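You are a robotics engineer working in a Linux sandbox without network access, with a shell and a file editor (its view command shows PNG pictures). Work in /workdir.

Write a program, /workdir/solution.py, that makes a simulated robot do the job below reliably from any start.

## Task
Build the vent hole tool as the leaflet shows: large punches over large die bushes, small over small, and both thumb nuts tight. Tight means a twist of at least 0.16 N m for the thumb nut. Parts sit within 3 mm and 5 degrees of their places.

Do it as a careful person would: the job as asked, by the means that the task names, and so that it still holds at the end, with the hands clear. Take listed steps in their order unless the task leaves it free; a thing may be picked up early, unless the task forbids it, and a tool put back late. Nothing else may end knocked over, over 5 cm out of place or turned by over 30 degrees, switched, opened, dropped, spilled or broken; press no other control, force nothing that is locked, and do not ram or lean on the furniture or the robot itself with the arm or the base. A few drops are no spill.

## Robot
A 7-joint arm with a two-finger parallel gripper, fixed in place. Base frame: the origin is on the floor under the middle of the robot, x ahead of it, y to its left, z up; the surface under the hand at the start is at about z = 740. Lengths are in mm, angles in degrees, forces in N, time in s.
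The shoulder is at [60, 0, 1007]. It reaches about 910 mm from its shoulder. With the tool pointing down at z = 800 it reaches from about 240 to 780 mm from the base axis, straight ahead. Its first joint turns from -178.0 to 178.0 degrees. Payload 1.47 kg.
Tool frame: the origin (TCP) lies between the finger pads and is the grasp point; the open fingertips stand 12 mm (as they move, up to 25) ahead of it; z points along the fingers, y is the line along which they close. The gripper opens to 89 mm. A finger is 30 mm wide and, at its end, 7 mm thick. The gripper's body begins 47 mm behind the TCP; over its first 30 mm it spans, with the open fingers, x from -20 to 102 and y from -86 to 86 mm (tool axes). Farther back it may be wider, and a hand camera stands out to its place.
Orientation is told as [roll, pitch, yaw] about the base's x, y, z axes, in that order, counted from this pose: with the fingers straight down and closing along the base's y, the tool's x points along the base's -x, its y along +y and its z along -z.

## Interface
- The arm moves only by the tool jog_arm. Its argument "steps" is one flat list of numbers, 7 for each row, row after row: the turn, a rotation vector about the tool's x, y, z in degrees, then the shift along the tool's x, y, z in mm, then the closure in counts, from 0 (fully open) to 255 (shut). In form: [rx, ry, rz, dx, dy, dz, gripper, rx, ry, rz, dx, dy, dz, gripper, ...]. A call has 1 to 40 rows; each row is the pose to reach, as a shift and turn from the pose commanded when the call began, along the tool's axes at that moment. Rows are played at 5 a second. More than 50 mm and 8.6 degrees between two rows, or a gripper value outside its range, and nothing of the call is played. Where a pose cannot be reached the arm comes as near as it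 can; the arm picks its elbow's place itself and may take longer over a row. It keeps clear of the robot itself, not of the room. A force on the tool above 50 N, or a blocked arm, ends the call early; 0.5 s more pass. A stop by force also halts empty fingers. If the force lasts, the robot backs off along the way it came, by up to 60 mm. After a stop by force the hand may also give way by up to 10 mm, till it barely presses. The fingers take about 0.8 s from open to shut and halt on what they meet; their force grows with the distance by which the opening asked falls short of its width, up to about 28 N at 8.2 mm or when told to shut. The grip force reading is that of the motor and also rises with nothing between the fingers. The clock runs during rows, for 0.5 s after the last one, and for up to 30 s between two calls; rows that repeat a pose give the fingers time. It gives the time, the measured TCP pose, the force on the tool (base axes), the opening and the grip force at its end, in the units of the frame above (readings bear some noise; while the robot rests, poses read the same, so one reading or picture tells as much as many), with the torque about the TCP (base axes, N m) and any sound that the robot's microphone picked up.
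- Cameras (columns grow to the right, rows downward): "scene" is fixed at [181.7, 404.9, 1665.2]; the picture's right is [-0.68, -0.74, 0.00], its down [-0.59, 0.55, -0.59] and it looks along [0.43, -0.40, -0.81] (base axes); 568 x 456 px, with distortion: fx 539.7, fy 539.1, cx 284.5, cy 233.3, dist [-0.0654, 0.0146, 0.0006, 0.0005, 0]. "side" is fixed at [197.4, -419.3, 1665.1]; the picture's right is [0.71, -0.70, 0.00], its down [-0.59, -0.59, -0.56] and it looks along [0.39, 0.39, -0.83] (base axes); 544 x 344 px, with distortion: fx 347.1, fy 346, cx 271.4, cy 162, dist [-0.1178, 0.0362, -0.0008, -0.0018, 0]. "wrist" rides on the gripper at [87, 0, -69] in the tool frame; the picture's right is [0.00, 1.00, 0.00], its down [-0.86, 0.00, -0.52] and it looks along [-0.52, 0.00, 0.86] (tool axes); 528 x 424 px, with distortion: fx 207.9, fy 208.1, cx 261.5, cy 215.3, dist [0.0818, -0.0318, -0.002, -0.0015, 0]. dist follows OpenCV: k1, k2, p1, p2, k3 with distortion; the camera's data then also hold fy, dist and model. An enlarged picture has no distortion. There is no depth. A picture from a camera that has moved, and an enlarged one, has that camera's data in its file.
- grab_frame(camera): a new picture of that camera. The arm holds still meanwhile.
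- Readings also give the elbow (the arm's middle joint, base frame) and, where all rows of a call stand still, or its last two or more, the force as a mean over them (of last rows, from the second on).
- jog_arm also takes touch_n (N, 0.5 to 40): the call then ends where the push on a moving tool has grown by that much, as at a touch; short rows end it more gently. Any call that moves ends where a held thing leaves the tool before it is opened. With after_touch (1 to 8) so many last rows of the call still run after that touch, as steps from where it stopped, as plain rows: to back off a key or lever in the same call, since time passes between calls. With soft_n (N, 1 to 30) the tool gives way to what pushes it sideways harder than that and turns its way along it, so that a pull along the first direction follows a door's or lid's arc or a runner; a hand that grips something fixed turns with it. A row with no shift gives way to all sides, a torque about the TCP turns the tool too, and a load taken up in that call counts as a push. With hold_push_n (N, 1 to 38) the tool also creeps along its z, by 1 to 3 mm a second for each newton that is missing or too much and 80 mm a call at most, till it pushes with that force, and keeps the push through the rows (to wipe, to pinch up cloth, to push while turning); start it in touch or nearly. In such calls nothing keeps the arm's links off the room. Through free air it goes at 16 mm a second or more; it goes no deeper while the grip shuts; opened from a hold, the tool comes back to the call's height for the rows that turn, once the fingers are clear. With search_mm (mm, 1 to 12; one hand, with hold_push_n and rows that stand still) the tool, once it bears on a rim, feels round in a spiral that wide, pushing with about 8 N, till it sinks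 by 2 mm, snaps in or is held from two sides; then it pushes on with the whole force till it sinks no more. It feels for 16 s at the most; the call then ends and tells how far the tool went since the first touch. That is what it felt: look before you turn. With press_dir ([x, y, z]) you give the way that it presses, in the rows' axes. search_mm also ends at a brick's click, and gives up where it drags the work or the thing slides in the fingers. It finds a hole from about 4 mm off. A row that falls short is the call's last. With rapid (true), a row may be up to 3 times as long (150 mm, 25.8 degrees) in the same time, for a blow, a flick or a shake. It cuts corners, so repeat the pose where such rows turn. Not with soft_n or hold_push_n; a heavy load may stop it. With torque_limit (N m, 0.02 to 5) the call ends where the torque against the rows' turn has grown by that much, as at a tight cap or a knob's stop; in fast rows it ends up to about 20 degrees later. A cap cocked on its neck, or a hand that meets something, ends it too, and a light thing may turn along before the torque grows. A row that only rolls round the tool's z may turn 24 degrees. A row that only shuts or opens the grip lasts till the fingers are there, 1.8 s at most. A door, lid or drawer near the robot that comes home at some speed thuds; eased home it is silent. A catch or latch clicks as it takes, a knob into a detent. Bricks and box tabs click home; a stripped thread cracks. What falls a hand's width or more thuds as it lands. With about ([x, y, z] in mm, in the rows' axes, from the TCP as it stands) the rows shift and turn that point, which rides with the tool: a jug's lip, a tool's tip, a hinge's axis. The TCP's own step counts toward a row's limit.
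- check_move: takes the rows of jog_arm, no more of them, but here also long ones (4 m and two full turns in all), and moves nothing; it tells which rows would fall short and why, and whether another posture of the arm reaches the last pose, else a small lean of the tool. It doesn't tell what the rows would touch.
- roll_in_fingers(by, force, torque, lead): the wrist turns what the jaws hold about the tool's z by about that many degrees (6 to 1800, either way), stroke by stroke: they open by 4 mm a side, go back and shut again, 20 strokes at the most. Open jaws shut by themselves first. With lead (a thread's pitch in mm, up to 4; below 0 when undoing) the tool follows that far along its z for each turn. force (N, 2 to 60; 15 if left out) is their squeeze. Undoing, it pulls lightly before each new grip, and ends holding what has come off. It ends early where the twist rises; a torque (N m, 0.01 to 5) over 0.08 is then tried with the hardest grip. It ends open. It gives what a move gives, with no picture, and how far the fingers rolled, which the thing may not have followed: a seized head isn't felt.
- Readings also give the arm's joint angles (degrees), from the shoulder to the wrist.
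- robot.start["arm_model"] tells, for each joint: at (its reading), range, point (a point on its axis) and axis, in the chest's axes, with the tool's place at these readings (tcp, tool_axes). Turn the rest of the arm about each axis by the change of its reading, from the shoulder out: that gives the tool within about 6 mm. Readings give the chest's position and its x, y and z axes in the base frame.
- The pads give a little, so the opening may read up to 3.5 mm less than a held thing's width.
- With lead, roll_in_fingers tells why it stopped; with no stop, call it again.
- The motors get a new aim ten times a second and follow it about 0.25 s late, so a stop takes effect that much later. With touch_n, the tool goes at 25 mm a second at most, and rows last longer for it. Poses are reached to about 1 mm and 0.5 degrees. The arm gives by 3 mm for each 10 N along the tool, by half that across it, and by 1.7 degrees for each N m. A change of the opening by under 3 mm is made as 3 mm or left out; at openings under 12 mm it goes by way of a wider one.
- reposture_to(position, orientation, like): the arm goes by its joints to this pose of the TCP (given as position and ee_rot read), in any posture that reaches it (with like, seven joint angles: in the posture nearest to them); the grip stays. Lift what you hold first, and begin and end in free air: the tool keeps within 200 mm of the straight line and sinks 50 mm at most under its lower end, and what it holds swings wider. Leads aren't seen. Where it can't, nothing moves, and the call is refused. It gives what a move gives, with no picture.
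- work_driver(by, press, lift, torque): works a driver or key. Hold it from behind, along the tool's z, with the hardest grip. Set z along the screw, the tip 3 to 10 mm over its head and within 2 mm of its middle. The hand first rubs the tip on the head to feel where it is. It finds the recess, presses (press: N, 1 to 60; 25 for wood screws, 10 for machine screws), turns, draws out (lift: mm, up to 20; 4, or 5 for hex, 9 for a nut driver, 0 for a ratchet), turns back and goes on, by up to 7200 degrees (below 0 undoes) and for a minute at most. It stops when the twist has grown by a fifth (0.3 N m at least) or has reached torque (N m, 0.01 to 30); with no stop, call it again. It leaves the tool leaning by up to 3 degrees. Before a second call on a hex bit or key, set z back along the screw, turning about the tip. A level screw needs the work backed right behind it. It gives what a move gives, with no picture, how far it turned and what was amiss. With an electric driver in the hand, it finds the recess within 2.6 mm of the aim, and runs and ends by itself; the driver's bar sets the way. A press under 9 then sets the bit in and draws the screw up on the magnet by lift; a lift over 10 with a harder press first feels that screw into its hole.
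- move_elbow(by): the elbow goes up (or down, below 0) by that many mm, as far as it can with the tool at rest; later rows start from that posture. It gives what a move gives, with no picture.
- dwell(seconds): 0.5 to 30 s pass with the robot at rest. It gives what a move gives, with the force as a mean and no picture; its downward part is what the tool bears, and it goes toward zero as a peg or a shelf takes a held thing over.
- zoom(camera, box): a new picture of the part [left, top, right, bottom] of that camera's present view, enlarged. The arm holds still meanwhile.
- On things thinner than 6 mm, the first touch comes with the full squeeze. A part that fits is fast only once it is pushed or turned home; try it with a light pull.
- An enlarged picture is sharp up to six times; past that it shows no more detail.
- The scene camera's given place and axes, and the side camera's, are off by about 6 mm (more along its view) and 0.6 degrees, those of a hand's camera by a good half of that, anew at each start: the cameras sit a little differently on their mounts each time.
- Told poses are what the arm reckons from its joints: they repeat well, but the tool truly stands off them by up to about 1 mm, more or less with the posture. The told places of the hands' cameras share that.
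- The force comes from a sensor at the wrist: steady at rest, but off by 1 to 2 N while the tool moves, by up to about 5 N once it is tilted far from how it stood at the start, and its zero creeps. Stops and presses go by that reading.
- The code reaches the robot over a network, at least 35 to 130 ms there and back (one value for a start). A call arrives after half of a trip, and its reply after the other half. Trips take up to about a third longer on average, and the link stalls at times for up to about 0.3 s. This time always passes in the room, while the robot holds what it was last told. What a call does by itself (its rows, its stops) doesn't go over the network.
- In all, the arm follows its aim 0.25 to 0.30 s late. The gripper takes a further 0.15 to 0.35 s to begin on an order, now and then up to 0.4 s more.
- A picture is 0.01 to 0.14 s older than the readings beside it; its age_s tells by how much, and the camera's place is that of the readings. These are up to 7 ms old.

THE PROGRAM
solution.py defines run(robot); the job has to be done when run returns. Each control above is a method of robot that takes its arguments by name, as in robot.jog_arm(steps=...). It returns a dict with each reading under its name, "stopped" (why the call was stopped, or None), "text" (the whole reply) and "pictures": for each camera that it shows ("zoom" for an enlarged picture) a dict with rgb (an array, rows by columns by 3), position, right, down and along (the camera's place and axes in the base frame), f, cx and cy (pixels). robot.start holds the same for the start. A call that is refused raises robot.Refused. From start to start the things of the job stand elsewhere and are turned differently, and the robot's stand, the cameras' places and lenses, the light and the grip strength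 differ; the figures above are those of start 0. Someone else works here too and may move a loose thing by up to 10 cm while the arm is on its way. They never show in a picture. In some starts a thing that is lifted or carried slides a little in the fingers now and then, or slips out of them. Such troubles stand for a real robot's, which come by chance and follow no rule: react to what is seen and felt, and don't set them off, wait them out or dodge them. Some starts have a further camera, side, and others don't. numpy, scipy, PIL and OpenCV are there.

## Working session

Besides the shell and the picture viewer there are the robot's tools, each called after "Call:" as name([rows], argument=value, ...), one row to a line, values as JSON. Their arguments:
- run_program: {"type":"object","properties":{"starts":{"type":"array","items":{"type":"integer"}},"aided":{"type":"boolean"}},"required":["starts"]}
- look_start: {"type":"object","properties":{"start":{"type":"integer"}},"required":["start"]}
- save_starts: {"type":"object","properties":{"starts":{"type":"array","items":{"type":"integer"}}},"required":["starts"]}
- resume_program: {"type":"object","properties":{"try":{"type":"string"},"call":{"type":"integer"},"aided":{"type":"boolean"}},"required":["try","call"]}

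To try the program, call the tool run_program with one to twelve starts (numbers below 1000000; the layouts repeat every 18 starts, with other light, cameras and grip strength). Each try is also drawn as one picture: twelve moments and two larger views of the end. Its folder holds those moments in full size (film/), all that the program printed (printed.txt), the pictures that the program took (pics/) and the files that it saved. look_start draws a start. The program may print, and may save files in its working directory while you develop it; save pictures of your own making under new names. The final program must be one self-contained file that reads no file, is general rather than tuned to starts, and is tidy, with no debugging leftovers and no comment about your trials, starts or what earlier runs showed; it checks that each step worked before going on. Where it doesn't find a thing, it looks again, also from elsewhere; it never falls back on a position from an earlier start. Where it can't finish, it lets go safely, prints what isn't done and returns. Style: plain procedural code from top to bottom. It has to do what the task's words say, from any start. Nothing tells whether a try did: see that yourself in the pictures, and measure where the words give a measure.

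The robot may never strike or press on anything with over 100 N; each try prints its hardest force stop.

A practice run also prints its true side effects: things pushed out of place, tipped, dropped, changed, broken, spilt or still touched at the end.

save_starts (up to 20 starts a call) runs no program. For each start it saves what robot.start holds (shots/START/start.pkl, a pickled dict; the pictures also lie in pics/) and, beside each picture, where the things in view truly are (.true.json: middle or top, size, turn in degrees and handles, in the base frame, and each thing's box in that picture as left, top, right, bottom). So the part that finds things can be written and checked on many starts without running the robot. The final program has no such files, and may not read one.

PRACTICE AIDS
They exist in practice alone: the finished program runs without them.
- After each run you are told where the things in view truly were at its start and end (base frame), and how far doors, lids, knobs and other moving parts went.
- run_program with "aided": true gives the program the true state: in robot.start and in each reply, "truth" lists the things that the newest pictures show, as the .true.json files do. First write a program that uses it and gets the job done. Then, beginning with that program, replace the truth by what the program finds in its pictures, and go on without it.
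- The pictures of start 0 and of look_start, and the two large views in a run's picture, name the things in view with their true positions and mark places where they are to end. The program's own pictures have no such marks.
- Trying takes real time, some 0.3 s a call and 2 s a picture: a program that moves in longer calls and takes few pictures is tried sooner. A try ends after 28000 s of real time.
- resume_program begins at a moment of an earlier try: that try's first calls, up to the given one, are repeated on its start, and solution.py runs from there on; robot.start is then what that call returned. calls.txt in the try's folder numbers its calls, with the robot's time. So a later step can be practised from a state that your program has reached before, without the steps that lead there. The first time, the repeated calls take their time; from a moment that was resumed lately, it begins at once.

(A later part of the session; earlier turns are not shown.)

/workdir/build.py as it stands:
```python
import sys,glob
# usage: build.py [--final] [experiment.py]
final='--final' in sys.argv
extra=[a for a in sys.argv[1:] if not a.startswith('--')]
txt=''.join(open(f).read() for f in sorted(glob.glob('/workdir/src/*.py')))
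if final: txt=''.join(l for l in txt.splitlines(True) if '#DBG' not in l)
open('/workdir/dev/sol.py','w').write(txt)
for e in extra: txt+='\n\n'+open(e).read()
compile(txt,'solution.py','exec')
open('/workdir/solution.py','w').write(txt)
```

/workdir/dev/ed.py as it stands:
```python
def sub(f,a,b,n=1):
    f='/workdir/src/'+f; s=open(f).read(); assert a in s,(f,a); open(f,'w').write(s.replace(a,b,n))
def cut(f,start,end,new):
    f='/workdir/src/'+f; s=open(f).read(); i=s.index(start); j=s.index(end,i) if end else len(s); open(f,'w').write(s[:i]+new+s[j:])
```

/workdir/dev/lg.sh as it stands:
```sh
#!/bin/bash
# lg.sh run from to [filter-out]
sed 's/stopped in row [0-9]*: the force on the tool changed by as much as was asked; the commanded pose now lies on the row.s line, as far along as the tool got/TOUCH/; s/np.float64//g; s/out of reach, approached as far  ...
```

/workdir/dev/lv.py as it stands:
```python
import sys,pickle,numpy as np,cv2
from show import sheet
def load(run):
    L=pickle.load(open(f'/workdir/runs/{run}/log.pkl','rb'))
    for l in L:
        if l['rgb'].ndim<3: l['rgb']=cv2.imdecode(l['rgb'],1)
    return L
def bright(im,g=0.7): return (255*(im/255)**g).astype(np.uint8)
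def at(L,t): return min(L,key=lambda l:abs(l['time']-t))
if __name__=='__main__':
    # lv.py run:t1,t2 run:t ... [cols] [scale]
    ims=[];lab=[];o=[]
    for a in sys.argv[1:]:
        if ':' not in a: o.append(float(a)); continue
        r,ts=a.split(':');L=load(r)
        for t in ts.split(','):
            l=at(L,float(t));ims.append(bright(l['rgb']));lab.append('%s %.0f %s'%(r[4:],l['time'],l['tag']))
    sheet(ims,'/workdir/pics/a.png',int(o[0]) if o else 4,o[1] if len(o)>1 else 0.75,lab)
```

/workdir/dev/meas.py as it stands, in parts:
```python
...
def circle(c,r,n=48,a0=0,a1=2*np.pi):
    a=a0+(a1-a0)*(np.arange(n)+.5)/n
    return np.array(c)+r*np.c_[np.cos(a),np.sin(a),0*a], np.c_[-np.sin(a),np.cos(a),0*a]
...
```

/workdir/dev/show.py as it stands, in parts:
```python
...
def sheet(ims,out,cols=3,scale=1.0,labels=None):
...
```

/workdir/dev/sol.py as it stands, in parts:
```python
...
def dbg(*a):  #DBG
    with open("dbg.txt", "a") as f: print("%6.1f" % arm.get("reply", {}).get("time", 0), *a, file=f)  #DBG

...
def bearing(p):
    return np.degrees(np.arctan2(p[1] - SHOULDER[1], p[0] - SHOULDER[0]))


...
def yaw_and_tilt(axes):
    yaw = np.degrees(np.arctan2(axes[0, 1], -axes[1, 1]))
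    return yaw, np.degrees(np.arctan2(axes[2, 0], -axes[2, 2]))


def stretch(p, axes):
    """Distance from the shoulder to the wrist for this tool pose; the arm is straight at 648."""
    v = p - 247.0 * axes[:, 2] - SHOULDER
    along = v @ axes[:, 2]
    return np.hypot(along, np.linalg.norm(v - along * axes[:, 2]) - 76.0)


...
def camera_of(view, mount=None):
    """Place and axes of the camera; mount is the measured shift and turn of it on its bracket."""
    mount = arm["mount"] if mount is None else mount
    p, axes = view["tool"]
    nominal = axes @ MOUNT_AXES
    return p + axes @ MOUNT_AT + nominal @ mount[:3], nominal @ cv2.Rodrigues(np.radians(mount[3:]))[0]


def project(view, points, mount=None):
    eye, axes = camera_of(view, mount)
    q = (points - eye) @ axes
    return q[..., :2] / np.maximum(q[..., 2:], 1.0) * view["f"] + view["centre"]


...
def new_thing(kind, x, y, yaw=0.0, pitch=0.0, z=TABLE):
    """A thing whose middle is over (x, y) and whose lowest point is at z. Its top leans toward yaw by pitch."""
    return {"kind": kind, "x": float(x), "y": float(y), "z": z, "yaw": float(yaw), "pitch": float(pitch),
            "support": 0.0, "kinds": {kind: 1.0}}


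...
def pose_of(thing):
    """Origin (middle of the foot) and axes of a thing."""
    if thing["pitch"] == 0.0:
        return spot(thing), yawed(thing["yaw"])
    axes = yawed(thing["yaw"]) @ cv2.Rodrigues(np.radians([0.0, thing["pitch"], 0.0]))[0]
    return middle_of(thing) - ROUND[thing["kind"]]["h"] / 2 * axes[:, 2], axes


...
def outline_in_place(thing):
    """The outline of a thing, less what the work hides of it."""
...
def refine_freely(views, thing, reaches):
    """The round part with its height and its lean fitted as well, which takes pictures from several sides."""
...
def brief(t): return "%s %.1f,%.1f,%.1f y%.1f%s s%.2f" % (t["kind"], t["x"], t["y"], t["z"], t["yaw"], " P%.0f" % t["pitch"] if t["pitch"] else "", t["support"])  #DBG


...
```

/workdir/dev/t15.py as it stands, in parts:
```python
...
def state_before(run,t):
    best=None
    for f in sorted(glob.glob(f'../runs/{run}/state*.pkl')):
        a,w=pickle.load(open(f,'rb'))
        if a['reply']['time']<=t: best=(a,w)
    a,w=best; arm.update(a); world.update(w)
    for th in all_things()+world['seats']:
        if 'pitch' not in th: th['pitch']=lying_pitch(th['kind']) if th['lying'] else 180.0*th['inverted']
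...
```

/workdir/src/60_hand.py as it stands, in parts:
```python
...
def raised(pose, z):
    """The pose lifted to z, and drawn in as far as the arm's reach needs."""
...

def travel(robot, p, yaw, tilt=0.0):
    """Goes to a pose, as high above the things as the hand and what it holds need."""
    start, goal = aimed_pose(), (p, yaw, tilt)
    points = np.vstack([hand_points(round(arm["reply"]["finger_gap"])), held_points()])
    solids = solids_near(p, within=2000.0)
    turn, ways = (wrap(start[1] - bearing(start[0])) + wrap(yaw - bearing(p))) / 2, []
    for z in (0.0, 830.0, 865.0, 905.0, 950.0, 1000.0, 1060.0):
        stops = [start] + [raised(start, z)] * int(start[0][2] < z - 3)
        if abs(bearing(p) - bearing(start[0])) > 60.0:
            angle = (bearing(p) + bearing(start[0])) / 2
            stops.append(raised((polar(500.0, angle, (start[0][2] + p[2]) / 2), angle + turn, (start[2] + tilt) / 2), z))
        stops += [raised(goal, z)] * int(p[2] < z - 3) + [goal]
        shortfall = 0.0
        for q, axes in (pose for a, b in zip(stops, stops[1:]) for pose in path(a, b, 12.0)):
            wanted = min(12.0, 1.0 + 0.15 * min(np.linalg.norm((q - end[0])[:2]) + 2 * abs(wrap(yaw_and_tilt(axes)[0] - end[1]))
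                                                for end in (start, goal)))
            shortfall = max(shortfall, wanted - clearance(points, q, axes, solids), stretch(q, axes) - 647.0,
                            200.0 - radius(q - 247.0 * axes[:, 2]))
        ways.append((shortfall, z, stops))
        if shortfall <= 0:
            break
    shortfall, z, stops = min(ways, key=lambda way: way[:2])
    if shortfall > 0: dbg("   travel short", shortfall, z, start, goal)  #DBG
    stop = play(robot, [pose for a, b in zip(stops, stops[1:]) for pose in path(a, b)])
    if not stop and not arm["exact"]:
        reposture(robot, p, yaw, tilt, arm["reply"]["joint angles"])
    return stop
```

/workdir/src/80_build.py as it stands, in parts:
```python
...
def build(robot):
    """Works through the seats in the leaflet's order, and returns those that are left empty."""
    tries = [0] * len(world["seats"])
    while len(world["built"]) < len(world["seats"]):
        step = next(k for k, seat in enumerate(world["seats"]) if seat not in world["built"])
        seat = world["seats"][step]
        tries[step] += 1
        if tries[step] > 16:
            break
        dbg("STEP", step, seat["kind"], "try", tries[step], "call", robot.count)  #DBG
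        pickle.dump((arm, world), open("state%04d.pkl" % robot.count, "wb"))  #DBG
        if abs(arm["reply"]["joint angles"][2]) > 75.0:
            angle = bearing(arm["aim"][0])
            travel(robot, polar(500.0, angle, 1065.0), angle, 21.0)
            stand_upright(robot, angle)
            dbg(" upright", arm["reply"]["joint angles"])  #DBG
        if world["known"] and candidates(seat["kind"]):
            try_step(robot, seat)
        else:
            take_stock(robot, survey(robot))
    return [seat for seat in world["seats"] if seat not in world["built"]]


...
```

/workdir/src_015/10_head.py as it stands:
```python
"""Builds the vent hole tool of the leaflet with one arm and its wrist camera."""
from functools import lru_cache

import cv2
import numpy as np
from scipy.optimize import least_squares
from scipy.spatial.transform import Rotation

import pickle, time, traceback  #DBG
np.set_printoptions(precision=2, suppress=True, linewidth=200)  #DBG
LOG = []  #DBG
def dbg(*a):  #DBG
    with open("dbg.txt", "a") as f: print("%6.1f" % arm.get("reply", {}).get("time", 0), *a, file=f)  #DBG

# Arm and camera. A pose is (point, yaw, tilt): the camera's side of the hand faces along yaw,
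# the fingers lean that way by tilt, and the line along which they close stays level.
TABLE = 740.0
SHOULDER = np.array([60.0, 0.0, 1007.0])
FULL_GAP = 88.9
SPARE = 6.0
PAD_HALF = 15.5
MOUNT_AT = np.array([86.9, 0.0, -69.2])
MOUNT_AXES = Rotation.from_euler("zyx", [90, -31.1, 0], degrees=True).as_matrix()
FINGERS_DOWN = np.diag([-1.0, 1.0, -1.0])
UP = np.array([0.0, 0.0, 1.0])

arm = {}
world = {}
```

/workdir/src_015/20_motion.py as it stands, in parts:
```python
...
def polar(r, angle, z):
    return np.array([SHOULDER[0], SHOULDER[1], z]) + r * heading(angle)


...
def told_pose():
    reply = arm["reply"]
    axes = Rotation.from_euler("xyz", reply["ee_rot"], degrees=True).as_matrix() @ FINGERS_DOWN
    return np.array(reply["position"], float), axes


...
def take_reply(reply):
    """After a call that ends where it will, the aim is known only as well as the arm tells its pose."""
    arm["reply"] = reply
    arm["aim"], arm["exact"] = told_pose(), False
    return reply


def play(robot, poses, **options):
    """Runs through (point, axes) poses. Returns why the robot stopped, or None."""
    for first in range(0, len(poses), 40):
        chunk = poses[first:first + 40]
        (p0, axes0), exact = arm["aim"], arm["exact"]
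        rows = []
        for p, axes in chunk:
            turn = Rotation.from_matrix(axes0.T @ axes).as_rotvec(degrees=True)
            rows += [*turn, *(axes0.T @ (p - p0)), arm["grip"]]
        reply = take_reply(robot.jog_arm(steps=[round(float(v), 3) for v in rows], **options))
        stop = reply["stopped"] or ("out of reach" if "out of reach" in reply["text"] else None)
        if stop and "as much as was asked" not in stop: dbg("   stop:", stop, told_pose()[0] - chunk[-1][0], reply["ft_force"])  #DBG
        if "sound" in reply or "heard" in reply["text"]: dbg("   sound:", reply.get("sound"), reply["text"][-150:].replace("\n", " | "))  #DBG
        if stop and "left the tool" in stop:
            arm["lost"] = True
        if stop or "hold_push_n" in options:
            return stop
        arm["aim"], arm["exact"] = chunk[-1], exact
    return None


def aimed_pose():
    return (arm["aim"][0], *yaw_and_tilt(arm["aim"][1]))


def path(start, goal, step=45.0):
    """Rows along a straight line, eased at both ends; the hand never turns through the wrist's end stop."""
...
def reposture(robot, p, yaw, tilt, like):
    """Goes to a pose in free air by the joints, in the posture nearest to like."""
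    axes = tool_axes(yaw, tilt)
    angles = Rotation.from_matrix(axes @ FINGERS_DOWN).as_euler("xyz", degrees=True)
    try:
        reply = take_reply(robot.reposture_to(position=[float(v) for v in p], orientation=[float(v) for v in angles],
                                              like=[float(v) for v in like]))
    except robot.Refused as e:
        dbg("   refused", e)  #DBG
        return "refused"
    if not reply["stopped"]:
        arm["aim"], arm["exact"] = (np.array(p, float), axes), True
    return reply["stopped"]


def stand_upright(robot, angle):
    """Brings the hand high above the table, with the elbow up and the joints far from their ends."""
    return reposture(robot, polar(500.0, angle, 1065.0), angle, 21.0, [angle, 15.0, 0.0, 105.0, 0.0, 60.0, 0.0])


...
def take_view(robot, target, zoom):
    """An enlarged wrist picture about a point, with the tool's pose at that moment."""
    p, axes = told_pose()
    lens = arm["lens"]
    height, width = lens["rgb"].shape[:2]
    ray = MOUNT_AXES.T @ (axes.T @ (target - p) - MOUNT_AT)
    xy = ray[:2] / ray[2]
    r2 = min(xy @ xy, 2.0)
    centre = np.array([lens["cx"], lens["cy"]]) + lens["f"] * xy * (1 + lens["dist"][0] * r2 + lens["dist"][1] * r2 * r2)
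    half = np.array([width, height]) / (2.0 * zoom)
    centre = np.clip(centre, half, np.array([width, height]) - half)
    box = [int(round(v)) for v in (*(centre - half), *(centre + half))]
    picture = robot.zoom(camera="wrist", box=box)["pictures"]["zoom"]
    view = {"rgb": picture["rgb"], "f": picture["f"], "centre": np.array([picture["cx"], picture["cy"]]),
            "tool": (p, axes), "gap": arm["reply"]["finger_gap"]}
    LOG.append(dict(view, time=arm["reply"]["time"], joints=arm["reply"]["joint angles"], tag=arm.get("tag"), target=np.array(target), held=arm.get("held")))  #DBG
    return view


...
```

View /workdir/runs/016_start34/film.png

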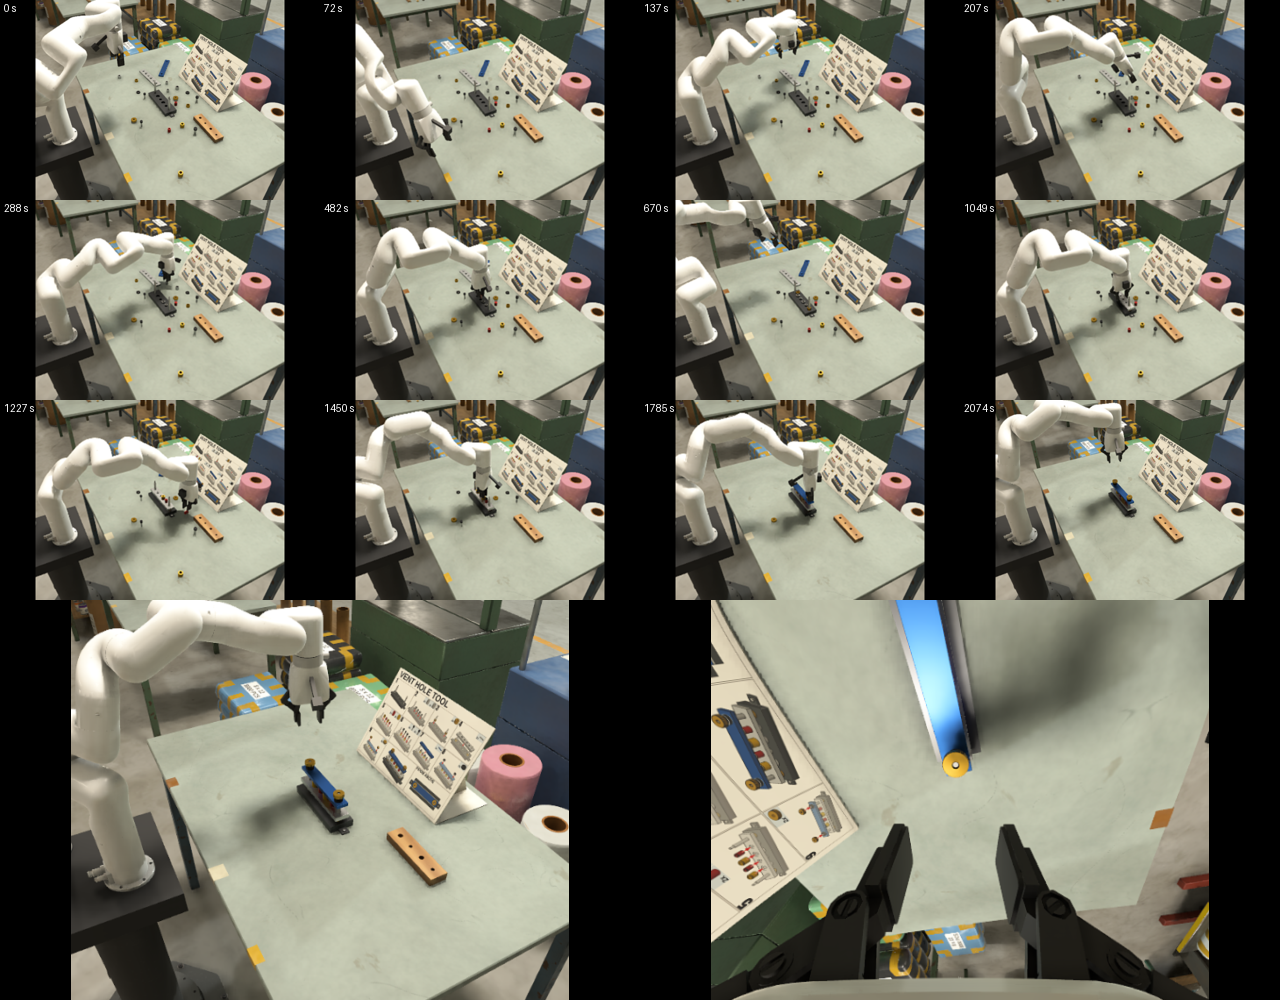

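```bash
cd /workdir/dev && cat t15.py t16.py show.py ed.py
```

```text
# find_anyhow on logged work views
import sol,sys,glob; from sol import *
from lv import load
sol.dbg=lambda *a:print('   ',*a)
def state_before(run,t):
    best=None
    for f in sorted(glob.glob(f'../runs/{run}/state*.pkl')):
        a,w=pickle.load(open(f,'rb'))
        if a['reply']['time']<=t: best=(a,w)
    a,w=best; arm.update(a); world.update(w)
    for th in all_things()+world['seats']:
        if 'pitch' not in th: th['pitch']=lying_pitch(th['kind']) if th['lying'] else 180.0*th['inverted']
if __name__=='__main__':
  for run in sys.argv[1:]:
    L=[l for l in load(run) if l['tag']=='work']
    for k in range(0,min(len(L),int(12)),3):
        V=[L[k+1],L[k],L[k+2]]; state_before(run,V[0]['time'])
        if run.endswith('t9') and V[0]['time']>700: world['built']=[s for s in world['built'] if not(s['kind']=='large spring sleeve' and s['y']>240)]
        for kind in filter(is_short,ROUND):
            t=time.time(); print(run,V[0]['time'],kind); find_anyhow(V,kind,spot(world['base']),all_things()); print('      %.1fs'%(time.time()-t))
from t15 import *
from lv import bright; from show import sheet
ims=[]
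for run,t,th in (('015_start21',344.4,[new_thing('small die bush',622.7,-129.8,119.5,50,746.9),new_thing('small die bush',486.7,-47.2,165.9,72,751.4)]),('015_start9',611.7,[new_thing('large punch',565.6,249.9,-167.7,20,768.8)])):
    L=[l for l in load(run) if l['tag']=='work' and abs(l['time']-t)<5]; state_before(run,t)
    print([brief(x) for x in all_things() if np.linalg.norm(spot(x)-spot(th[0]))<60])
    for v in L:
        im=cv2.resize(bright(v['rgb']),None,fx=1.5,fy=1.5)
        for x in th:
            o,A=pose_of(x); pts,_=outline_in_place(x)((camera_of(v)[0]-o)@A)
            for u in project(v,o+pts@A.T): cv2.circle(im,tuple(np.int32(np.round((u+0.5)*1.5-0.5))),1,(0,255,0),-1)
        ims.append(im)
sheet(ims,'/workdir/pics/a.png',3,0.7,['']*len(ims))
import sys,pickle
import numpy as np, cv2
def sheet(ims,out,cols=3,scale=1.0,labels=None):
    ims=[cv2.resize(np.ascontiguousarray(i),None,fx=scale,fy=scale,interpolation=cv2.INTER_AREA if scale<1 else cv2.INTER_CUBIC) if scale!=1 else np.ascontiguousarray(i).copy() for i in ims]
    W=max(i.shape[1] for i in ims);H=max(i.shape[0] for i in ims)
    rows=(len(ims)+cols-1)//cols
    M=np.zeros((rows*H,cols*W,3),np.uint8)
    for k,i in enumerate(ims):
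        if labels: cv2.putText(i,str(labels[k]),(3,14),cv2.FONT_HERSHEY_SIMPLEX,0.5,(255,0,255),1,cv2.LINE_AA)
        M[(k//cols)*H:(k//cols)*H+i.shape[0],(k%cols)*W:(k%cols)*W+i.shape[1]]=i
    cv2.imwrite(out,M[:,:,::-1])
def sub(f,a,b,n=1):
    f='/workdir/src/'+f; s=open(f).read(); assert a in s,(f,a); open(f,'w').write(s.replace(a,b,n))
def cut(f,start,end,new):
    f='/workdir/src/'+f; s=open(f).read(); i=s.index(start); j=s.index(end,i) if end else len(s); open(f,'w').write(s[:i]+new+s[j:])
```

```bash
cd /workdir && python3 build.py && cd dev && cat > t17.py <<'E'
from t15 import *
from lv import bright; from show import sheet
def overlay(views,things,z=1.5):
    ims=[]
    for v in views:
        im=cv2.resize(bright(v['rgb']),None,fx=z,fy=z)
        for x,col in zip(things,((0,255,0),(255,0,0),(0,0,255))):
            o,A=pose_of(x); pts,_=outline_in_place(x)((camera_of(v)[0]-o)@A)
            for u in project(v,o+pts@A.T): cv2.circle(im,tuple(np.int32(np.round((u+0.5)*z-0.5))),1,col,-1)
        ims.append(im)
    return ims
if __name__=='__main__':
    run='016_start29'; L=load(run); state_before(run,388)
    V=[l for l in L if 370<l['time']<389]; print([(l['tag'],l['time']) for l in V])
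    th=new_thing('large die bush',576.8,384.3,21.4,90,748.8)
    best=[]
    rng=np.random.default_rng(0)
    for k in range(30):
        g=new_thing('large die bush',574+rng.normal()*2,382+rng.normal()*2,rng.choice([20,200])+rng.normal()*10,rng.uniform(60,90),750+rng.normal()*2)
        f=refine_freely(V,refine_freely(V,g,(3.0,2.0)),(1.5,0.8,0.5)); best.append(f)
    best.sort(key=lambda t:-t['support']); print('\n'.join(brief(t) for t in best[:8]))
    f=refine_freely(V,refine_freely(V,th,(6.0,2.0)),(1.5,0.8,0.5)); print(brief(f))
    sheet(overlay(V,[best[0],f]),'/workdir/pics/a.png',3,0.7,['']*3)
E
python3 t17.py
```

```text
[('look large die bush', 380.4), ('look large die bush', 383.6), ('look large die bush', 388.4)]
large die bush 575.0,382.6,751.3 y-150.4 P79 s0.38
large die bush 575.5,383.8,748.7 y23.1 P90 s0.37
large die bush 575.5,383.6,748.2 y23.0 P90 s0.36
large die bush 574.5,382.5,746.8 y-156.4 P90 s0.36
large die bush 574.4,382.5,746.5 y-155.5 P90 s0.35
large die bush 574.6,382.3,749.3 y-149.3 P80 s0.35
large die bush 575.4,381.2,744.5 y-140.8 P90 s0.34
large die bush 573.3,384.4,745.5 y-144.0 P90 s0.32
large die bush 574.5,382.1,745.6 y-159.1 P90 s0.31
```

View /workdir/pics/a.png

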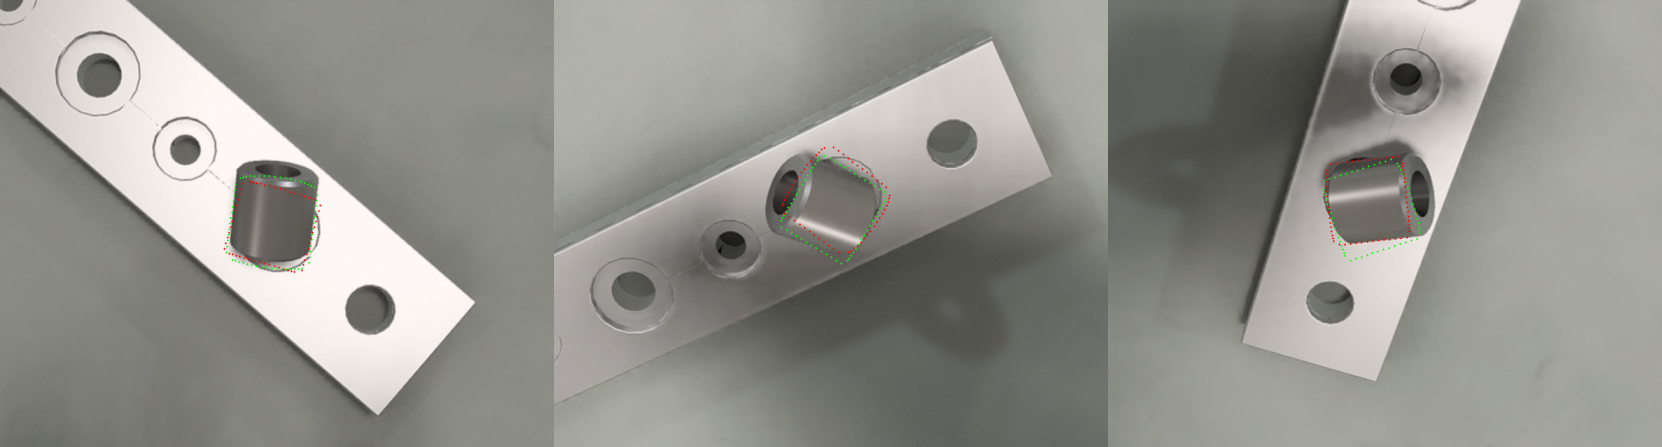

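```bash
cd /workdir/dev && cat > t18.py <<'E'
from t17 import *
run='016_start29'; L=load(run); state_before(run,388)
V=[l for l in L if 370<l['time']<389]
best=[]
rng=np.random.default_rng(0)
t=time.time()
for k in range(20):
    g=new_thing('large die bush',571.5+rng.normal()*1,381+rng.normal()*1,200+rng.normal()*10,rng.uniform(55,75),750+rng.normal()*1)
    f=refine_freely(V,refine_freely(V,g,(3.0,2.0)),(1.5,0.8,0.5)); best.append(f)
print(time.time()-t)
best.sort(key=lambda t:-t['support']); print('\n'.join(brief(t) for t in best[:8]))
sheet(overlay(V,[best[0]]),'/workdir/pics/a.png',3,0.7,['']*3)
E
python3 t18.py
```

```text
1.7401299476623535
large die bush 574.5,382.4,749.0 y-150.5 P79 s0.37
large die bush 574.5,382.3,749.0 y-150.2 P78 s0.37
large die bush 574.8,382.2,750.1 y-148.6 P80 s0.36
large die bush 574.5,382.7,747.3 y-154.6 P80 s0.35
large die bush 574.5,382.2,748.3 y-148.7 P77 s0.34
large die bush 574.3,382.2,748.3 y-150.3 P76 s0.33
large die bush 574.9,382.0,750.3 y-158.8 P80 s0.31
large die bush 573.8,382.6,747.0 y-155.6 P81 s0.29
```

View /workdir/pics/a.png

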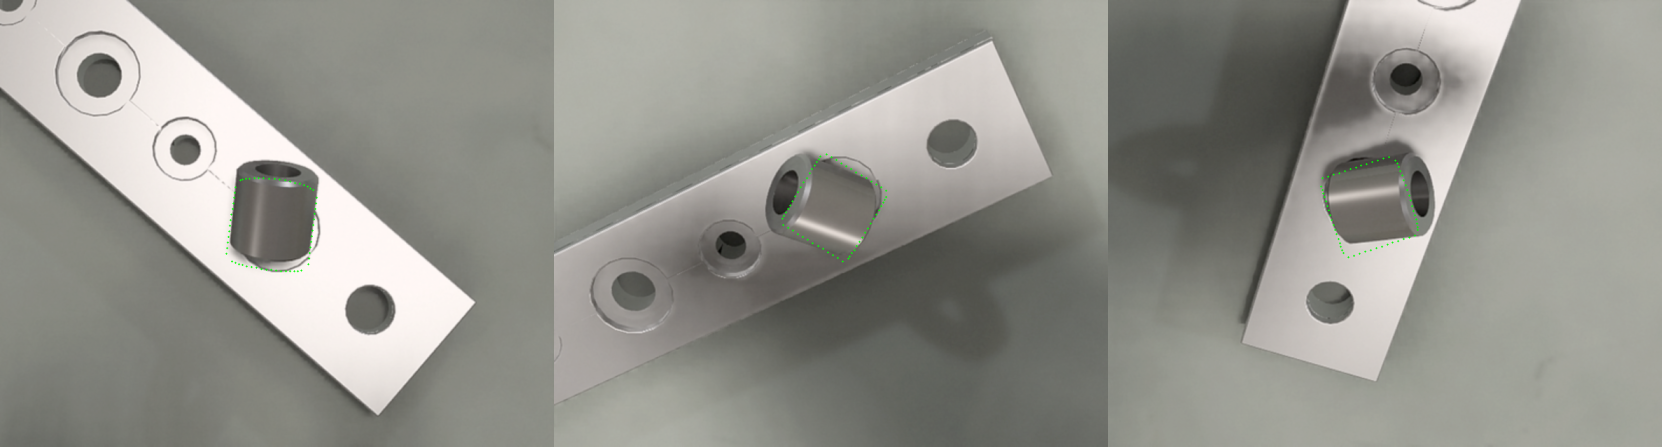

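```bash
cd /workdir/dev && sed -i 's/571.5+rng/578+rng/; s/381+rng/384+rng/; s/200+rng/20+rng/' t18.py && python3 t18.py
```

```text
1.3164055347442627
large die bush 577.3,385.4,747.6 y29.6 P69 s0.57
large die bush 577.3,385.4,747.6 y29.7 P69 s0.57
large die bush 577.3,385.4,747.6 y29.7 P69 s0.56
large die bush 578.3,384.4,751.1 y29.5 P69 s0.56
large die bush 578.1,384.5,750.8 y30.1 P70 s0.56
large die bush 578.1,384.5,750.8 y30.1 P70 s0.55
large die bush 577.3,385.3,747.4 y30.0 P69 s0.55
large die bush 578.1,384.4,750.9 y30.2 P70 s0.55
```

```bash
cd /workdir && cat > dev/nat.py <<'E'
import glob,sys,re
for f in sorted(glob.glob('runs/*/dbg.txt')):
    run=f.split('/')[1]
    if run[:3]<(sys.argv[1] if len(sys.argv)>1 else '012') or run[:3]=='014': continue
    L=open(f).read().splitlines(); tk=None; kind=None; inj=-9; n=0; ev=[]
    for l in L:
        try: t=float(l[:7])
        except: continue
        if ' STEP' in l: kind=' '.join(l.split()[3:-4]) if 'call' in l else ' '.join(l.split()[3:6])
        if ' taken' in l: tk=t; n+=1
        if 'INJECT' in l: inj=t
        if 'left the tool' in l and 'stop:' in l: ev.append('%s +%.1fs left %s'%(kind,t-tk,l[l.index('one')+3:][:26] if 'one' in l else ''))
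        elif 'FALL' in l and t-inj>1 and not (ev and 'left' in ev[-1] and t-last<8): ev.append('%s +%.1fs FALL %s'%(kind,t-tk,l[12:]))
        if 'left the tool' in l: last=t
        elif not 'last' in dir(): last=-99
    print(run,n,ev)
E
python3 dev/nat.py
```

```text
012_start1 6 []
013_start11 25 []
013_start12 25 []
013_start13 15 [' +6.2s left  [  2.97 -79.97  73.4 ] [0']
013_start14 23 []
013_start16 23 []
013_start17 26 ['small +4.3s left  [-92.84  57.56  17.5 ] [-', ' +2.5s left  [0.71 0.09 1.4 ] [0.4, 0.']
013_start18 25 []
013_start22 21 []
013_start26 23 []
013_start33 4 ['large +3.2s left  [121.54 104.79  17.  ] [-']
013_start6 3 ['small +8.7s left  [-0.77  0.26  0.2 ] [-0.2']
013_start9 27 []
015_start11 23 []
015_start17 14 ['large die bush +1.4s left  [0.15 0.15 0.22] [-0.5, -']
015_start19 10 ['small die bush +1.4s left  [0.15 0.2  0.09] [0.0, 0.']
015_start20 31 ['small die bush +2.6s left  [-135.61  252.28   -0.7 ]', 'small spring sleeve +4.5s left  [-125.78 -194.33   72.1 ]', 'buffer ring +25.2s left  [0.03 0.11 0.55] [0.1, 0.', 'thumb nut +3.4s left  [-27.96 -60.82  15.9 ] [0']
015_start21 10 ['small die bush +5.6s left  [-0.17  0.17 16.7 ] [-0.1']
015_start23 30 ['small die bush +2.2s left  [-0.04 -0.13 -6.11] [0.2,', 'small die bush +3.1s left  [  3.86 -26.11  35.07] [1', 'large spring sleeve +4.5s left  [  3.54 -53.67  72.3 ] [0', 'buffer ring +24.2s left  [ 0.48 -0.34  0.45] [-0.8']
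015_start25 32 []
015_start28 19 []
015_start30 32 ['large spring sleeve +3.9s left  [ -59.5 -350.4   72. ] [0']
015_start31 29 []
015_start6 30 ['small die bush +3.3s left  [-74.69 425.21  84.3 ] [0', 'brass spacer +1.5s left  [-0.14 -0.18  0.52] [-0.1', 'striker bar +1.9s left  [-0.   -0.05 -0.14] [-0.5']
015_start9 20 []
016_start17 19 ['small die bush +4.6s left  [-81.48  50.01  17.  ] [-', 'small die bush +3.1s left  [  2.19 -28.5   35.17] [1', 'small die bush +1.7s left  [0.36 0.01 0.06] [1.7, -0', 'large die bush +3.9s left  [0.91 0.29 3.7 ] [0.1, 0.']
016_start19 27 ['large die bush +4.4s left  [-110.98  299.97   91.4 ]']
016_start21 9 []
016_start24 25 []
016_start26 27 []
016_start27 25 []
016_start28 29 []
016_start29 11 ['large die bush +3.7s left  [-108.83  340.23   92.2 ]']
016_start32 24 []
016_start34 39 ['small spring sleeve +8.4s left  [-0.02 -1.16 23.31] [-0.3', 'striker bar +5.9s left  [-0.16 -0.43 16.8 ] [-0.2']
016_start35 27 ['buffer ring +21.7s left  [-0.53 -0.13  0.05] [-0.7']
016_start9 27 ['buffer ring +22.4s left  [ 0.22 -0.38 -0.35] [-0.5', 'buffer ring +25.9s left  [ 0.08 -0.23  0.31] [-0.7']
```

```bash
cd /workdir && for r in 016_start35 016_start9 016_start32; do echo == $r; W=175 dev/lg.sh $r 0 3000 'oblong\|leaflet \[\|stock\|hover \[\|in hand\|seek \|s0.00\|grasp room\| look ' | sed -n '/STEP 16 /,/STEP 18 /p' | head -50; done
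```

```text
== 016_start35
 927.3 STEP 16 buffer ring try 1 call 599
 938.6  taken gap 22.4 force 1.8 err [0.1  0.05 0.05]
 943.5  held [0.14] s0.25 [-0.43  2.49] s0.36 gap 22.4 force 2.3
 943.5  SLID [-0.43  2.49]
 944.7  held [-0.03] s0.38 [-0.04 -0.04] s0.38 gap 22.4 force 2.2
 946.1   lined up [-0.89  0.05  2.99] yaw -90 0.0 j3 50
 948.4   down 0 [ 0.6  -0.05 -1.41] [0.8, 0.3, 4.2]
 952.0  seated None [ 0.75 -0.26  0.  ] s0.65
 952.0 STEP 17 buffer ring try 1 call 619
 962.1  taken gap 22.4 force 1.8 err [-0.56  0.16 -0.02]
 965.5  held [-0.52] s0.31 [0.04 2.98] s0.33 gap 22.4 force 1.7
 973.1 STEP 17 buffer ring try 2 call 636
 983.8    stop: stopped in row 1: the held thing left the tool; the commanded pose is now the measured one [-0.53 -0.13  0.05] [-0.7, 0.5, -0.1]
 983.8  taken gap 22.8 force 0.6 err [-0.53 -0.13  0.05]
 989.3  held [-0.45] s0.30 [-0.88  2.24] s0.40 gap 22.8 force 0.9
 989.3  SLID [-0.88  2.24]
 990.5  held [-0.] s0.42 [-0.    0.25] s0.42 gap 22.8 force 1.2
 992.1   lined up [-0.25  0.32  2.84] yaw -68 0.0 j3 48
 994.4   down 0 [ 0.3   0.38 -1.26] [-1.8, -0.1, 4.2]
 998.4  seated None [0.79 0.12 0.  ] s0.62
 998.4 STEP 18 thumb nut try 1 call 658
== 016_start9
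1135.4 STEP 16 buffer ring try 1 call 716
1146.4  taken gap 22.4 force 1.9 err [0.45 0.21 0.48]
1151.1  held [-0.12] s0.47 [0.01 1.19] s0.46 gap 22.4 force 1.9
1158.6 STEP 16 buffer ring try 2 call 733
1168.8    stop: stopped in row 1: the held thing left the tool; the commanded pose is now the measured one [ 0.22 -0.38 -0.35] [-0.5, 0.3, 0.1]
1168.8  taken gap 22.4 force 0.2 err [ 0.22 -0.38 -0.35]
1174.0  held [-0.03] s0.37 [-0.01  2.39] s0.52 gap 22.7 force 1.2
1174.0  SLID [-0.01  2.39]
1175.1  held [0.03] s0.53 [ 0.02 -0.06] s0.54 gap 22.7 force 1.2
1176.4   lined up [-0.23 -0.32  2.41] yaw -75 0.0 j3 -13
1178.7   down 0 [-0.04 -0.07 -0.49] [-2.6, 0.1, 4.5]
1183.2  seated None [-0.13 -0.39  0.  ] s0.62
1183.2 STEP 17 buffer ring try 1 call 755
1194.7    stop: stopped in row 1: the held thing left the tool; the commanded pose is now the measured one [ 0.08 -0.23  0.31] [-0.7, -0.2, 0.3]
1194.7  taken gap 24.3 force 0.7 err [ 0.08 -0.23  0.31]
1202.6  held [-0.53] s0.58 [-0.95 -1.16] s0.58 gap 22.4 force 2.8
1210.0 STEP 17 buffer ring try 2 call 773
1212.2    stop: out of reach [-34.24  -9.68 -53.9 ] [-0.2, 0.6, -0.5]
1217.0  upright [15.7, -11.7, -1.2, 120.3, -0.6, 50.6, 0.4]
1228.4  taken gap 21.3 force 3.0 err [ 0.52 -0.38  0.05]
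1232.6  held [0.03] s0.24 [0.03 2.41] s0.42 gap 21.3 force 2.9
1232.6  SLID [0.03 2.41]
1233.7  held [0.] s0.42 [-0.   -0.01] s0.42 gap 21.3 force 3.0
1235.0   lined up [0.05 0.16 3.14] yaw -60 0.0 j3 3
1237.4   down 0 [-0.15  0.16 -0.76] [-1.8, -0.5, 4.0]
1241.5  seated None [ 0.31 -0.21  0.  ] s0.75
1241.5 STEP 18 thumb nut try 1 call 795
== 016_start32
 755.9 STEP 16 buffer ring try 1 call 507
 768.9  taken gap 22.4 force 1.9 err [ 0.07 -0.26 -0.45]
 773.3  held [-0.] s0.31 [0.03 2.38] s0.44 gap 22.4 force 1.7
 773.3  SLID [0.03 2.38]
 774.3  held [0.03] s0.44 [0.06 0.14] s0.43 gap 22.4 force 1.5
 775.7   lined up [-0.05 -0.09  2.84] yaw -90 0.0 j3 20
 777.9   down 0 [ 0.09 -0.14 -0.96] [-1.4, -0.6, 3.5]
 782.0  seated None [-0.24  0.04  0.  ] s0.69
 782.0 STEP 17 buffer ring try 1 call 527
 791.5  taken gap 22.4 force 2.0 err [-0.1   0.4   0.05]
 795.7  held [-0.11] s0.46 [-0.07  1.86] s0.54 gap 22.4 force 1.5
 797.1   lined up [-0.19  0.56  3.  ] yaw -68 0.0 j3 26
 799.3   down 0 [ 0.18  0.04 -1.8 ] [-0.8, 0.0, 2.3]
 803.0  seated None [ 0.22 -0.04  0.  ] s0.76
 803.0 STEP 18 thumb nut try 1 call 545
```

```bash
cd /workdir && grep -h " look .*P[89][0-9] s.*-> " runs/016*/dbg.txt runs/015*/dbg.txt | grep -o "\-> \['[^']*'" | grep ",740.0 " | awk '{s=$NF; gsub(/[s\x27]/,"",s); k=$3" "$4; if (s>0.38) print s, $2,$3,$4,$5}' | sort -n | awk '{printf "%s %s%s %s; ", $1,substr($2,3,1),$3,($1<0.56?$4" "$5:"")} END{print ""}' | fold -w 220; grep -c "out of reach" runs/016*/dbg.txt; grep -h -B1 -A1 "out of reach" runs/016_start{17,34,19,28,24}/dbg.txt | cut -c1-170 | head -60
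```

```text
0.40 sdie bush 809.0,-234.0,740.0; 0.41 lspring sleeve 253.5,-356.5,740.0; 0.41 lspring sleeve 255.0,-357.0,740.0; 0.41 lspring sleeve 262.0,316.5,740.0; 0.42 sdie bush 846.5,-144.0,740.0; 0.44 lspring sleeve 262.0,342.0
,740.0; 0.44 lspring sleeve 262.5,342.0,740.0; 0.45 bspacer 215.5,516.0,740.0 y0.0; 0.45 bspacer 215.5,516.0,740.0 y0.0; 0.45 bspacer 215.5,516.0,740.0 y0.0; 0.45 bspacer 215.5,517.0,740.0 y0.0; 0.45 bspacer 216.0,516.0,
740.0 y0.0; 0.45 bspacer 216.0,517.0,740.0 y0.0; 0.45 bspacer 216.0,517.5,740.0 y0.0; 0.45 bspacer 258.0,-357.0,740.0 y0.0; 0.45 bspacer 258.5,-357.0,740.0 y0.0; 0.46 bspacer 215.5,515.5,740.0 y0.0; 0.46 bspacer 215.5,51
6.0,740.0 y0.0; 0.46 bspacer 216.0,516.0,740.0 y0.0; 0.46 bspacer 216.0,516.0,740.0 y0.0; 0.52 ldie bush 398.0,-29.0,740.0; 0.52 ldie bush 398.0,-29.0,740.0; 0.53 ldie bush 398.0,-28.5,740.0; 0.53 ldie bush 398.0,-29.0,7
40.0; 0.53 ldie bush 398.0,-29.0,740.0; 0.53 ldie bush 398.5,-29.0,740.0; 0.57 sdie ; 0.58 sdie ; 0.58 sdie ; 0.60 ldie ; 0.61 ldie ; 0.61 ldie ; 0.61 ldie ; 0.62 ldie ; 0.62 ldie ; 0.62 ldie ; 0.62 sdie ; 0.63 ldie ; 0.
63 sdie ; 0.63 sdie ; 0.63 sdie ; 0.64 ldie ; 0.64 sdie ; 0.64 sspring ; 0.65 lpunch ; 0.65 sdie ; 0.66 ldie ; 0.66 ldie ; 0.66 ldie ; 0.66 ldie ; 0.66 sdie ; 0.66 sdie ; 0.66 sspring ; 0.67 sspring ; 0.67 sspring ; 0.68
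 lpunch ; 0.68 lpunch ; 0.69 sspring ; 0.69 sspring ; 0.69 sspring ; 0.69 sspring ; 0.71 sdie ; 
runs/016_start17/dbg.txt:1
runs/016_start19/dbg.txt:0
runs/016_start21/dbg.txt:8
runs/016_start24/dbg.txt:0
runs/016_start26/dbg.txt:0
runs/016_start27/dbg.txt:0
runs/016_start28/dbg.txt:0
runs/016_start29/dbg.txt:13
runs/016_start32/dbg.txt:0
runs/016_start34/dbg.txt:6
runs/016_start35/dbg.txt:0
runs/016_start9/dbg.txt:1
 805.4    in hand [-0.01] s0.84
 810.9    stop: out of reach [-50.91   4.82  91.4 ] [0.1, -0.3, -0.2]
 814.1  held [0.01] s0.82 [ 0.03 -0.19] s0.82 gap 22.0 force 28.0
--
 622.7 anyhow 60 []
 633.5    stop: out of reach [-6.47  2.93 -0.69] [-0.3, -0.5, 0.3]
 635.1    stop: out of reach [-6.57  2.93 -0.59] [-0.2, -0.5, 0.4]
 635.1 anyhow 60 []
--
 921.0  held [-0.04] s0.83 [0.93 1.27] s0.85 gap 20.8 force 28.1
 922.1    stop: out of reach [-0.05  2.26 11.4 ] [-0.3, -0.7, 0.2]
 922.1  set down large spring sleeve 509.7,15.7,740.0 y182.0 s0.00 [-0.05  2.26 19.4 ] tilt 42
--
 984.6  look punch guide 662.2,269.9,740.0 y94.4 s0.71 -> ['punch guide 662.6,269.8,740.0 y94.4 s0.87', 'punch guide 662.6,269.8,740.0 y274.4 s0.44']
 987.7    stop: out of reach [-17.57  -7.06  84.7 ] [-0.5, -0.2, 0.1]
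 987.7 STEP 6 punch guide try 2 call 611
--
1289.3 oblong striker bar [(804, 333, 49, 0.89), (804, 333, 229, 0.89), (791, 342, 240, 0.34)]
1303.3    stop: out of reach [-36.68  83.8   19.31] [-0.1, -0.5, 0.3]
1303.3  seated -45.0 [-0.11  0.87  0.  ] s0.93
1304.3    stop: out of reach [-37.47  46.62  18.31] [-0.1, -0.9, 0.6]
1304.3  seated -45.0 [-0.41  1.18  0.  ] s0.94
```

```bash
cd /workdir/dev && cat > t19.py <<'E'
from t15 import *
for run,ts in (('016_start34',(633,921,986,1303)),('016_start9',(1211,)),('016_start21',(313,))):
    L=load(run)
    for t in ts:
        for l in [l for l in L if t-9<l['time']<t+3][-5:]:
            p,A=l['tool']; print(run,l['time'],l['tag'][:14].ljust(14),np.array(l['joints']),p,np.array(yaw_and_tilt(A)),'b%.0f st%.0f'%(bearing(p),stretch(p,A)))
        print()
import glob
d=pickle.load(open('../shots/0/start.pkl','rb')); print([j['range'] for j in d['arm_model']['joints']] if 'joints' in d['arm_model'] else d['arm_model'])
E
python3 t19.py
```

```text
016_start34 631.0 near           [-158.5  -39.2  128.1  101.7   60.7   28.6  -39.6] [ 680.7 -272.9  906.8] [-23.64  32.9 ] b-24 st485
016_start34 633.5 near           [-175.1  -70.8  102.3   51.8   71.7   81.6  -21.7] [ 731.6 -294.5  911. ] [-23.94  11.8 ] b-24 st622
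016_start34 635.1 near           [-175.1  -70.8  102.3   51.8   71.6   81.6  -21.7] [ 731.5 -294.5  911.1] [-23.94  11.8 ] b-24 st622

016_start34 913.1 taken large sp [  1.1  33.4  22.9 109.8 -70.5  58.6 131. ] [615.9  81.1 795.2] [-60.53  42.  ] b8 st450
016_start34 919.9 held large spr [  -1.2    6.5    3.1  142.6 -175.8   11.1  176. ] [496.5  17.8 804. ] [ 1.17 42.  ] b2 st226
016_start34 921.0 held large spr [  -1.2    5.9    3.1  142.4 -175.7   10.4  176. ] [496.6  17.6 808.1] [ 1.17 42.  ] b2 st225

016_start34 982.7 seated brass s [  21.7   68.6  -61.5   34.9 -125.1  -92.3  164.1] [610.7  84.8 903.7] [7.4 0.2] b9 st501
016_start34 984.6 look punch gui [  47.1   56.   -56.2   61.8 -124.3  -59.5  151.2] [641.1 260.8 901.3] [24.22 24.9 ] b24 st472

016_start34 1303.3 seated small s [  40.1   69.8 -101.    72.5 -105.7  -94.5  175.3] [586.4  19.5 976. ] [-31.9  11.5] b2 st457
016_start34 1304.3 seated large s [  39.9   69.9 -101.    72.8 -105.7  -94.3  175.4] [586.4  17.1 975. ] [-32.4  11.5] b2 st457

016_start9 1202.6 held buffer ri [ 133.3  -19.9 -139.4  135.4 -155.8  -28.    76.7] [380.5  81.7 796.3] [73.78 24.1 ] b14 st218

016_start21 306.2 look small die [-142.2  -58.2   97.5  108.5   86.3   49.6  -49. ] [ 628.3 -296.2  918.5] [-27.75  32.9 ] b-28 st450
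016_start21 309.5 look small die [-175.6  -73.    92.7   53.3   68.2   91.5   44.6] [ 664.4 -335.   922.9] [-94.72   9.2 ] b-29 st620
016_start21 313.7 look small die [-175.   -73.    90.    58.9   84.1   96.6  -79. ] [ 678.  -306.3  923.4] [25.22  9.  ] b-26 st609

{'at': [-86.8, -55.36, 46.84, 112.82, 38.92, 107.53, 137.93], 'range': [[-175.0, 175.0], [-116.0, 118.0], [-175.0, 175.0], [-3.0, 181.0], [-175.0, 175.0], [-95.0, 178.0], [-175.0, 175.0]], 'point': [[60.0, 0.0, 0.0], [60.0, 0.0, 0.0], [46.6, 240.7, 166.5], [85.9, 222.4, 196.1], [348.1, 51.9, 355.8], [348.1, 51.9, 355.8], [404.2, 1.1, 258.6]], 'axis': [[0.0, 0.0, 1.0], [0.9984, 0.0557, 0.0], [-0.0459, 0.8215, 0.5684], [0.6599, 0.4521, -0.6002], [0.7091, -0.6389, 0.2983], [0.6696, 0.7428, -0.0007], [-0.0028, 0.0015, -1.0]], 'slides': [False, False, False, False, False, False, False], 'tcp': [403.8, 1.3, 108.8], 'tool_axes': [[-1.0, -0.0006, 0.0028], [-0.0006, 1.0, 0.0015], [-0.0028, 0.0015, -1.0]]}
```

```bash
cd /workdir && cat > /tmp/e1.py <<'E'
import sys; sys.path.insert(0,'dev')
from ed import *
sub('10_head.py','LOG = []  #DBG\n','')
sub('20_motion.py','''    LOG.append(dict(view, time=arm["reply"]["time"], joints=arm["reply"]["joint angles"], tag=arm.get("tag"), target=np.array(target), held=arm.get("held")))  #DBG
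''','''    with open("log.pkl", "ab") as f: pickle.dump(dict(view, rgb=cv2.imencode(".png", view["rgb"])[1], time=arm["reply"]["time"], joints=arm["reply"]["joint angles"], tag=arm.get("tag"), target=np.array(target), held=arm.get("held")), f)  #DBG
''')
# refused calls
sub('20_motion.py','''        reply = take_reply(robot.jog_arm(steps=[round(float(v), 3) for v in rows], **options))
''','''        try:
            reply = take_reply(robot.jog_arm(steps=[round(float(v), 3) for v in rows], **options))
        except robot.Refused:
            dbg("   refused", traceback.format_exc()[-200:])  #DBG
            return "refused"
''')
sub('20_motion.py','''    except robot.Refused as e:
        dbg("   refused", e)  #DBG''','''    except robot.Refused:
        dbg("   refused", traceback.format_exc()[-200:])  #DBG''')
sub('20_motion.py','''dbg("   stop:", stop, told_pose()[0] - chunk[-1][0], reply["ft_force"])''','''dbg("   stop:", stop, told_pose()[0] - chunk[-1][0], reply["ft_force"], reply["joint angles"])''')
# travel
sub('60_hand.py','''def travel(robot, p, yaw, tilt=0.0):
    """Goes to a pose, as high above the things as the hand and what it holds need."""''','''def route(p, yaw, tilt):
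    """The rows to a pose, as high above the things as the hand and what it holds need."""''')
cut('60_hand.py','    stop = play(robot, [pose for a, b in zip(stops',None,'''    return [pose for a, b in zip(stops, stops[1:]) for pose in path(a, b)]


def travel(robot, p, yaw, tilt=0.0):
    """Goes to a pose. An arm that has wound itself toward a joint's end is first set straight, high above the table."""
    joints = arm["reply"]["joint angles"]
    wound = arm["held"] is None and (abs(joints[2]) > 75.0 or abs(joints[4]) > 120.0 or joints[5] < 0.0)
    stop = "out of reach" if wound else play(robot, route(p, yaw, tilt))
    if stop == "out of reach":
        angle = bearing(arm["aim"][0])
        play(robot, route(*raised(aimed_pose(), 1000.0)) + route(polar(500.0, angle, 1065.0), angle, 21.0)[:0])
        stand_upright(robot, angle)
        dbg(" upright", joints)  #DBG
        stop = play(robot, route(p, yaw, tilt))
    if not stop and not arm["exact"]:
        reposture(robot, p, yaw, tilt, arm["reply"]["joint angles"])
    return stop
''')
cut('80_build.py','        if abs(arm["reply"]["joint angles"][2]) > 75.0:','        if world["known"] and candidates','')
E
python3 /tmp/e1.py; grep -n "raised(" src/*.py
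```

```text
src/60_hand.py:57:def raised(pose, z):
src/60_hand.py:73:        stops = [start] + [raised(start, z)] * int(start[0][2] < z - 3)
src/60_hand.py:76:            stops.append(raised((polar(500.0, angle, (start[0][2] + p[2]) / 2), angle + turn, (start[2] + tilt) / 2), z))
src/60_hand.py:77:        stops += [raised(goal, z)] * int(p[2] < z - 3) + [goal]
src/60_hand.py:99:        play(robot, route(*raised(aimed_pose(), 1000.0)) + route(polar(500.0, angle, 1065.0), angle, 21.0)[:0])
src/80_build.py:206:    travel(robot, *raised(aimed_pose(), 1000.0))
```

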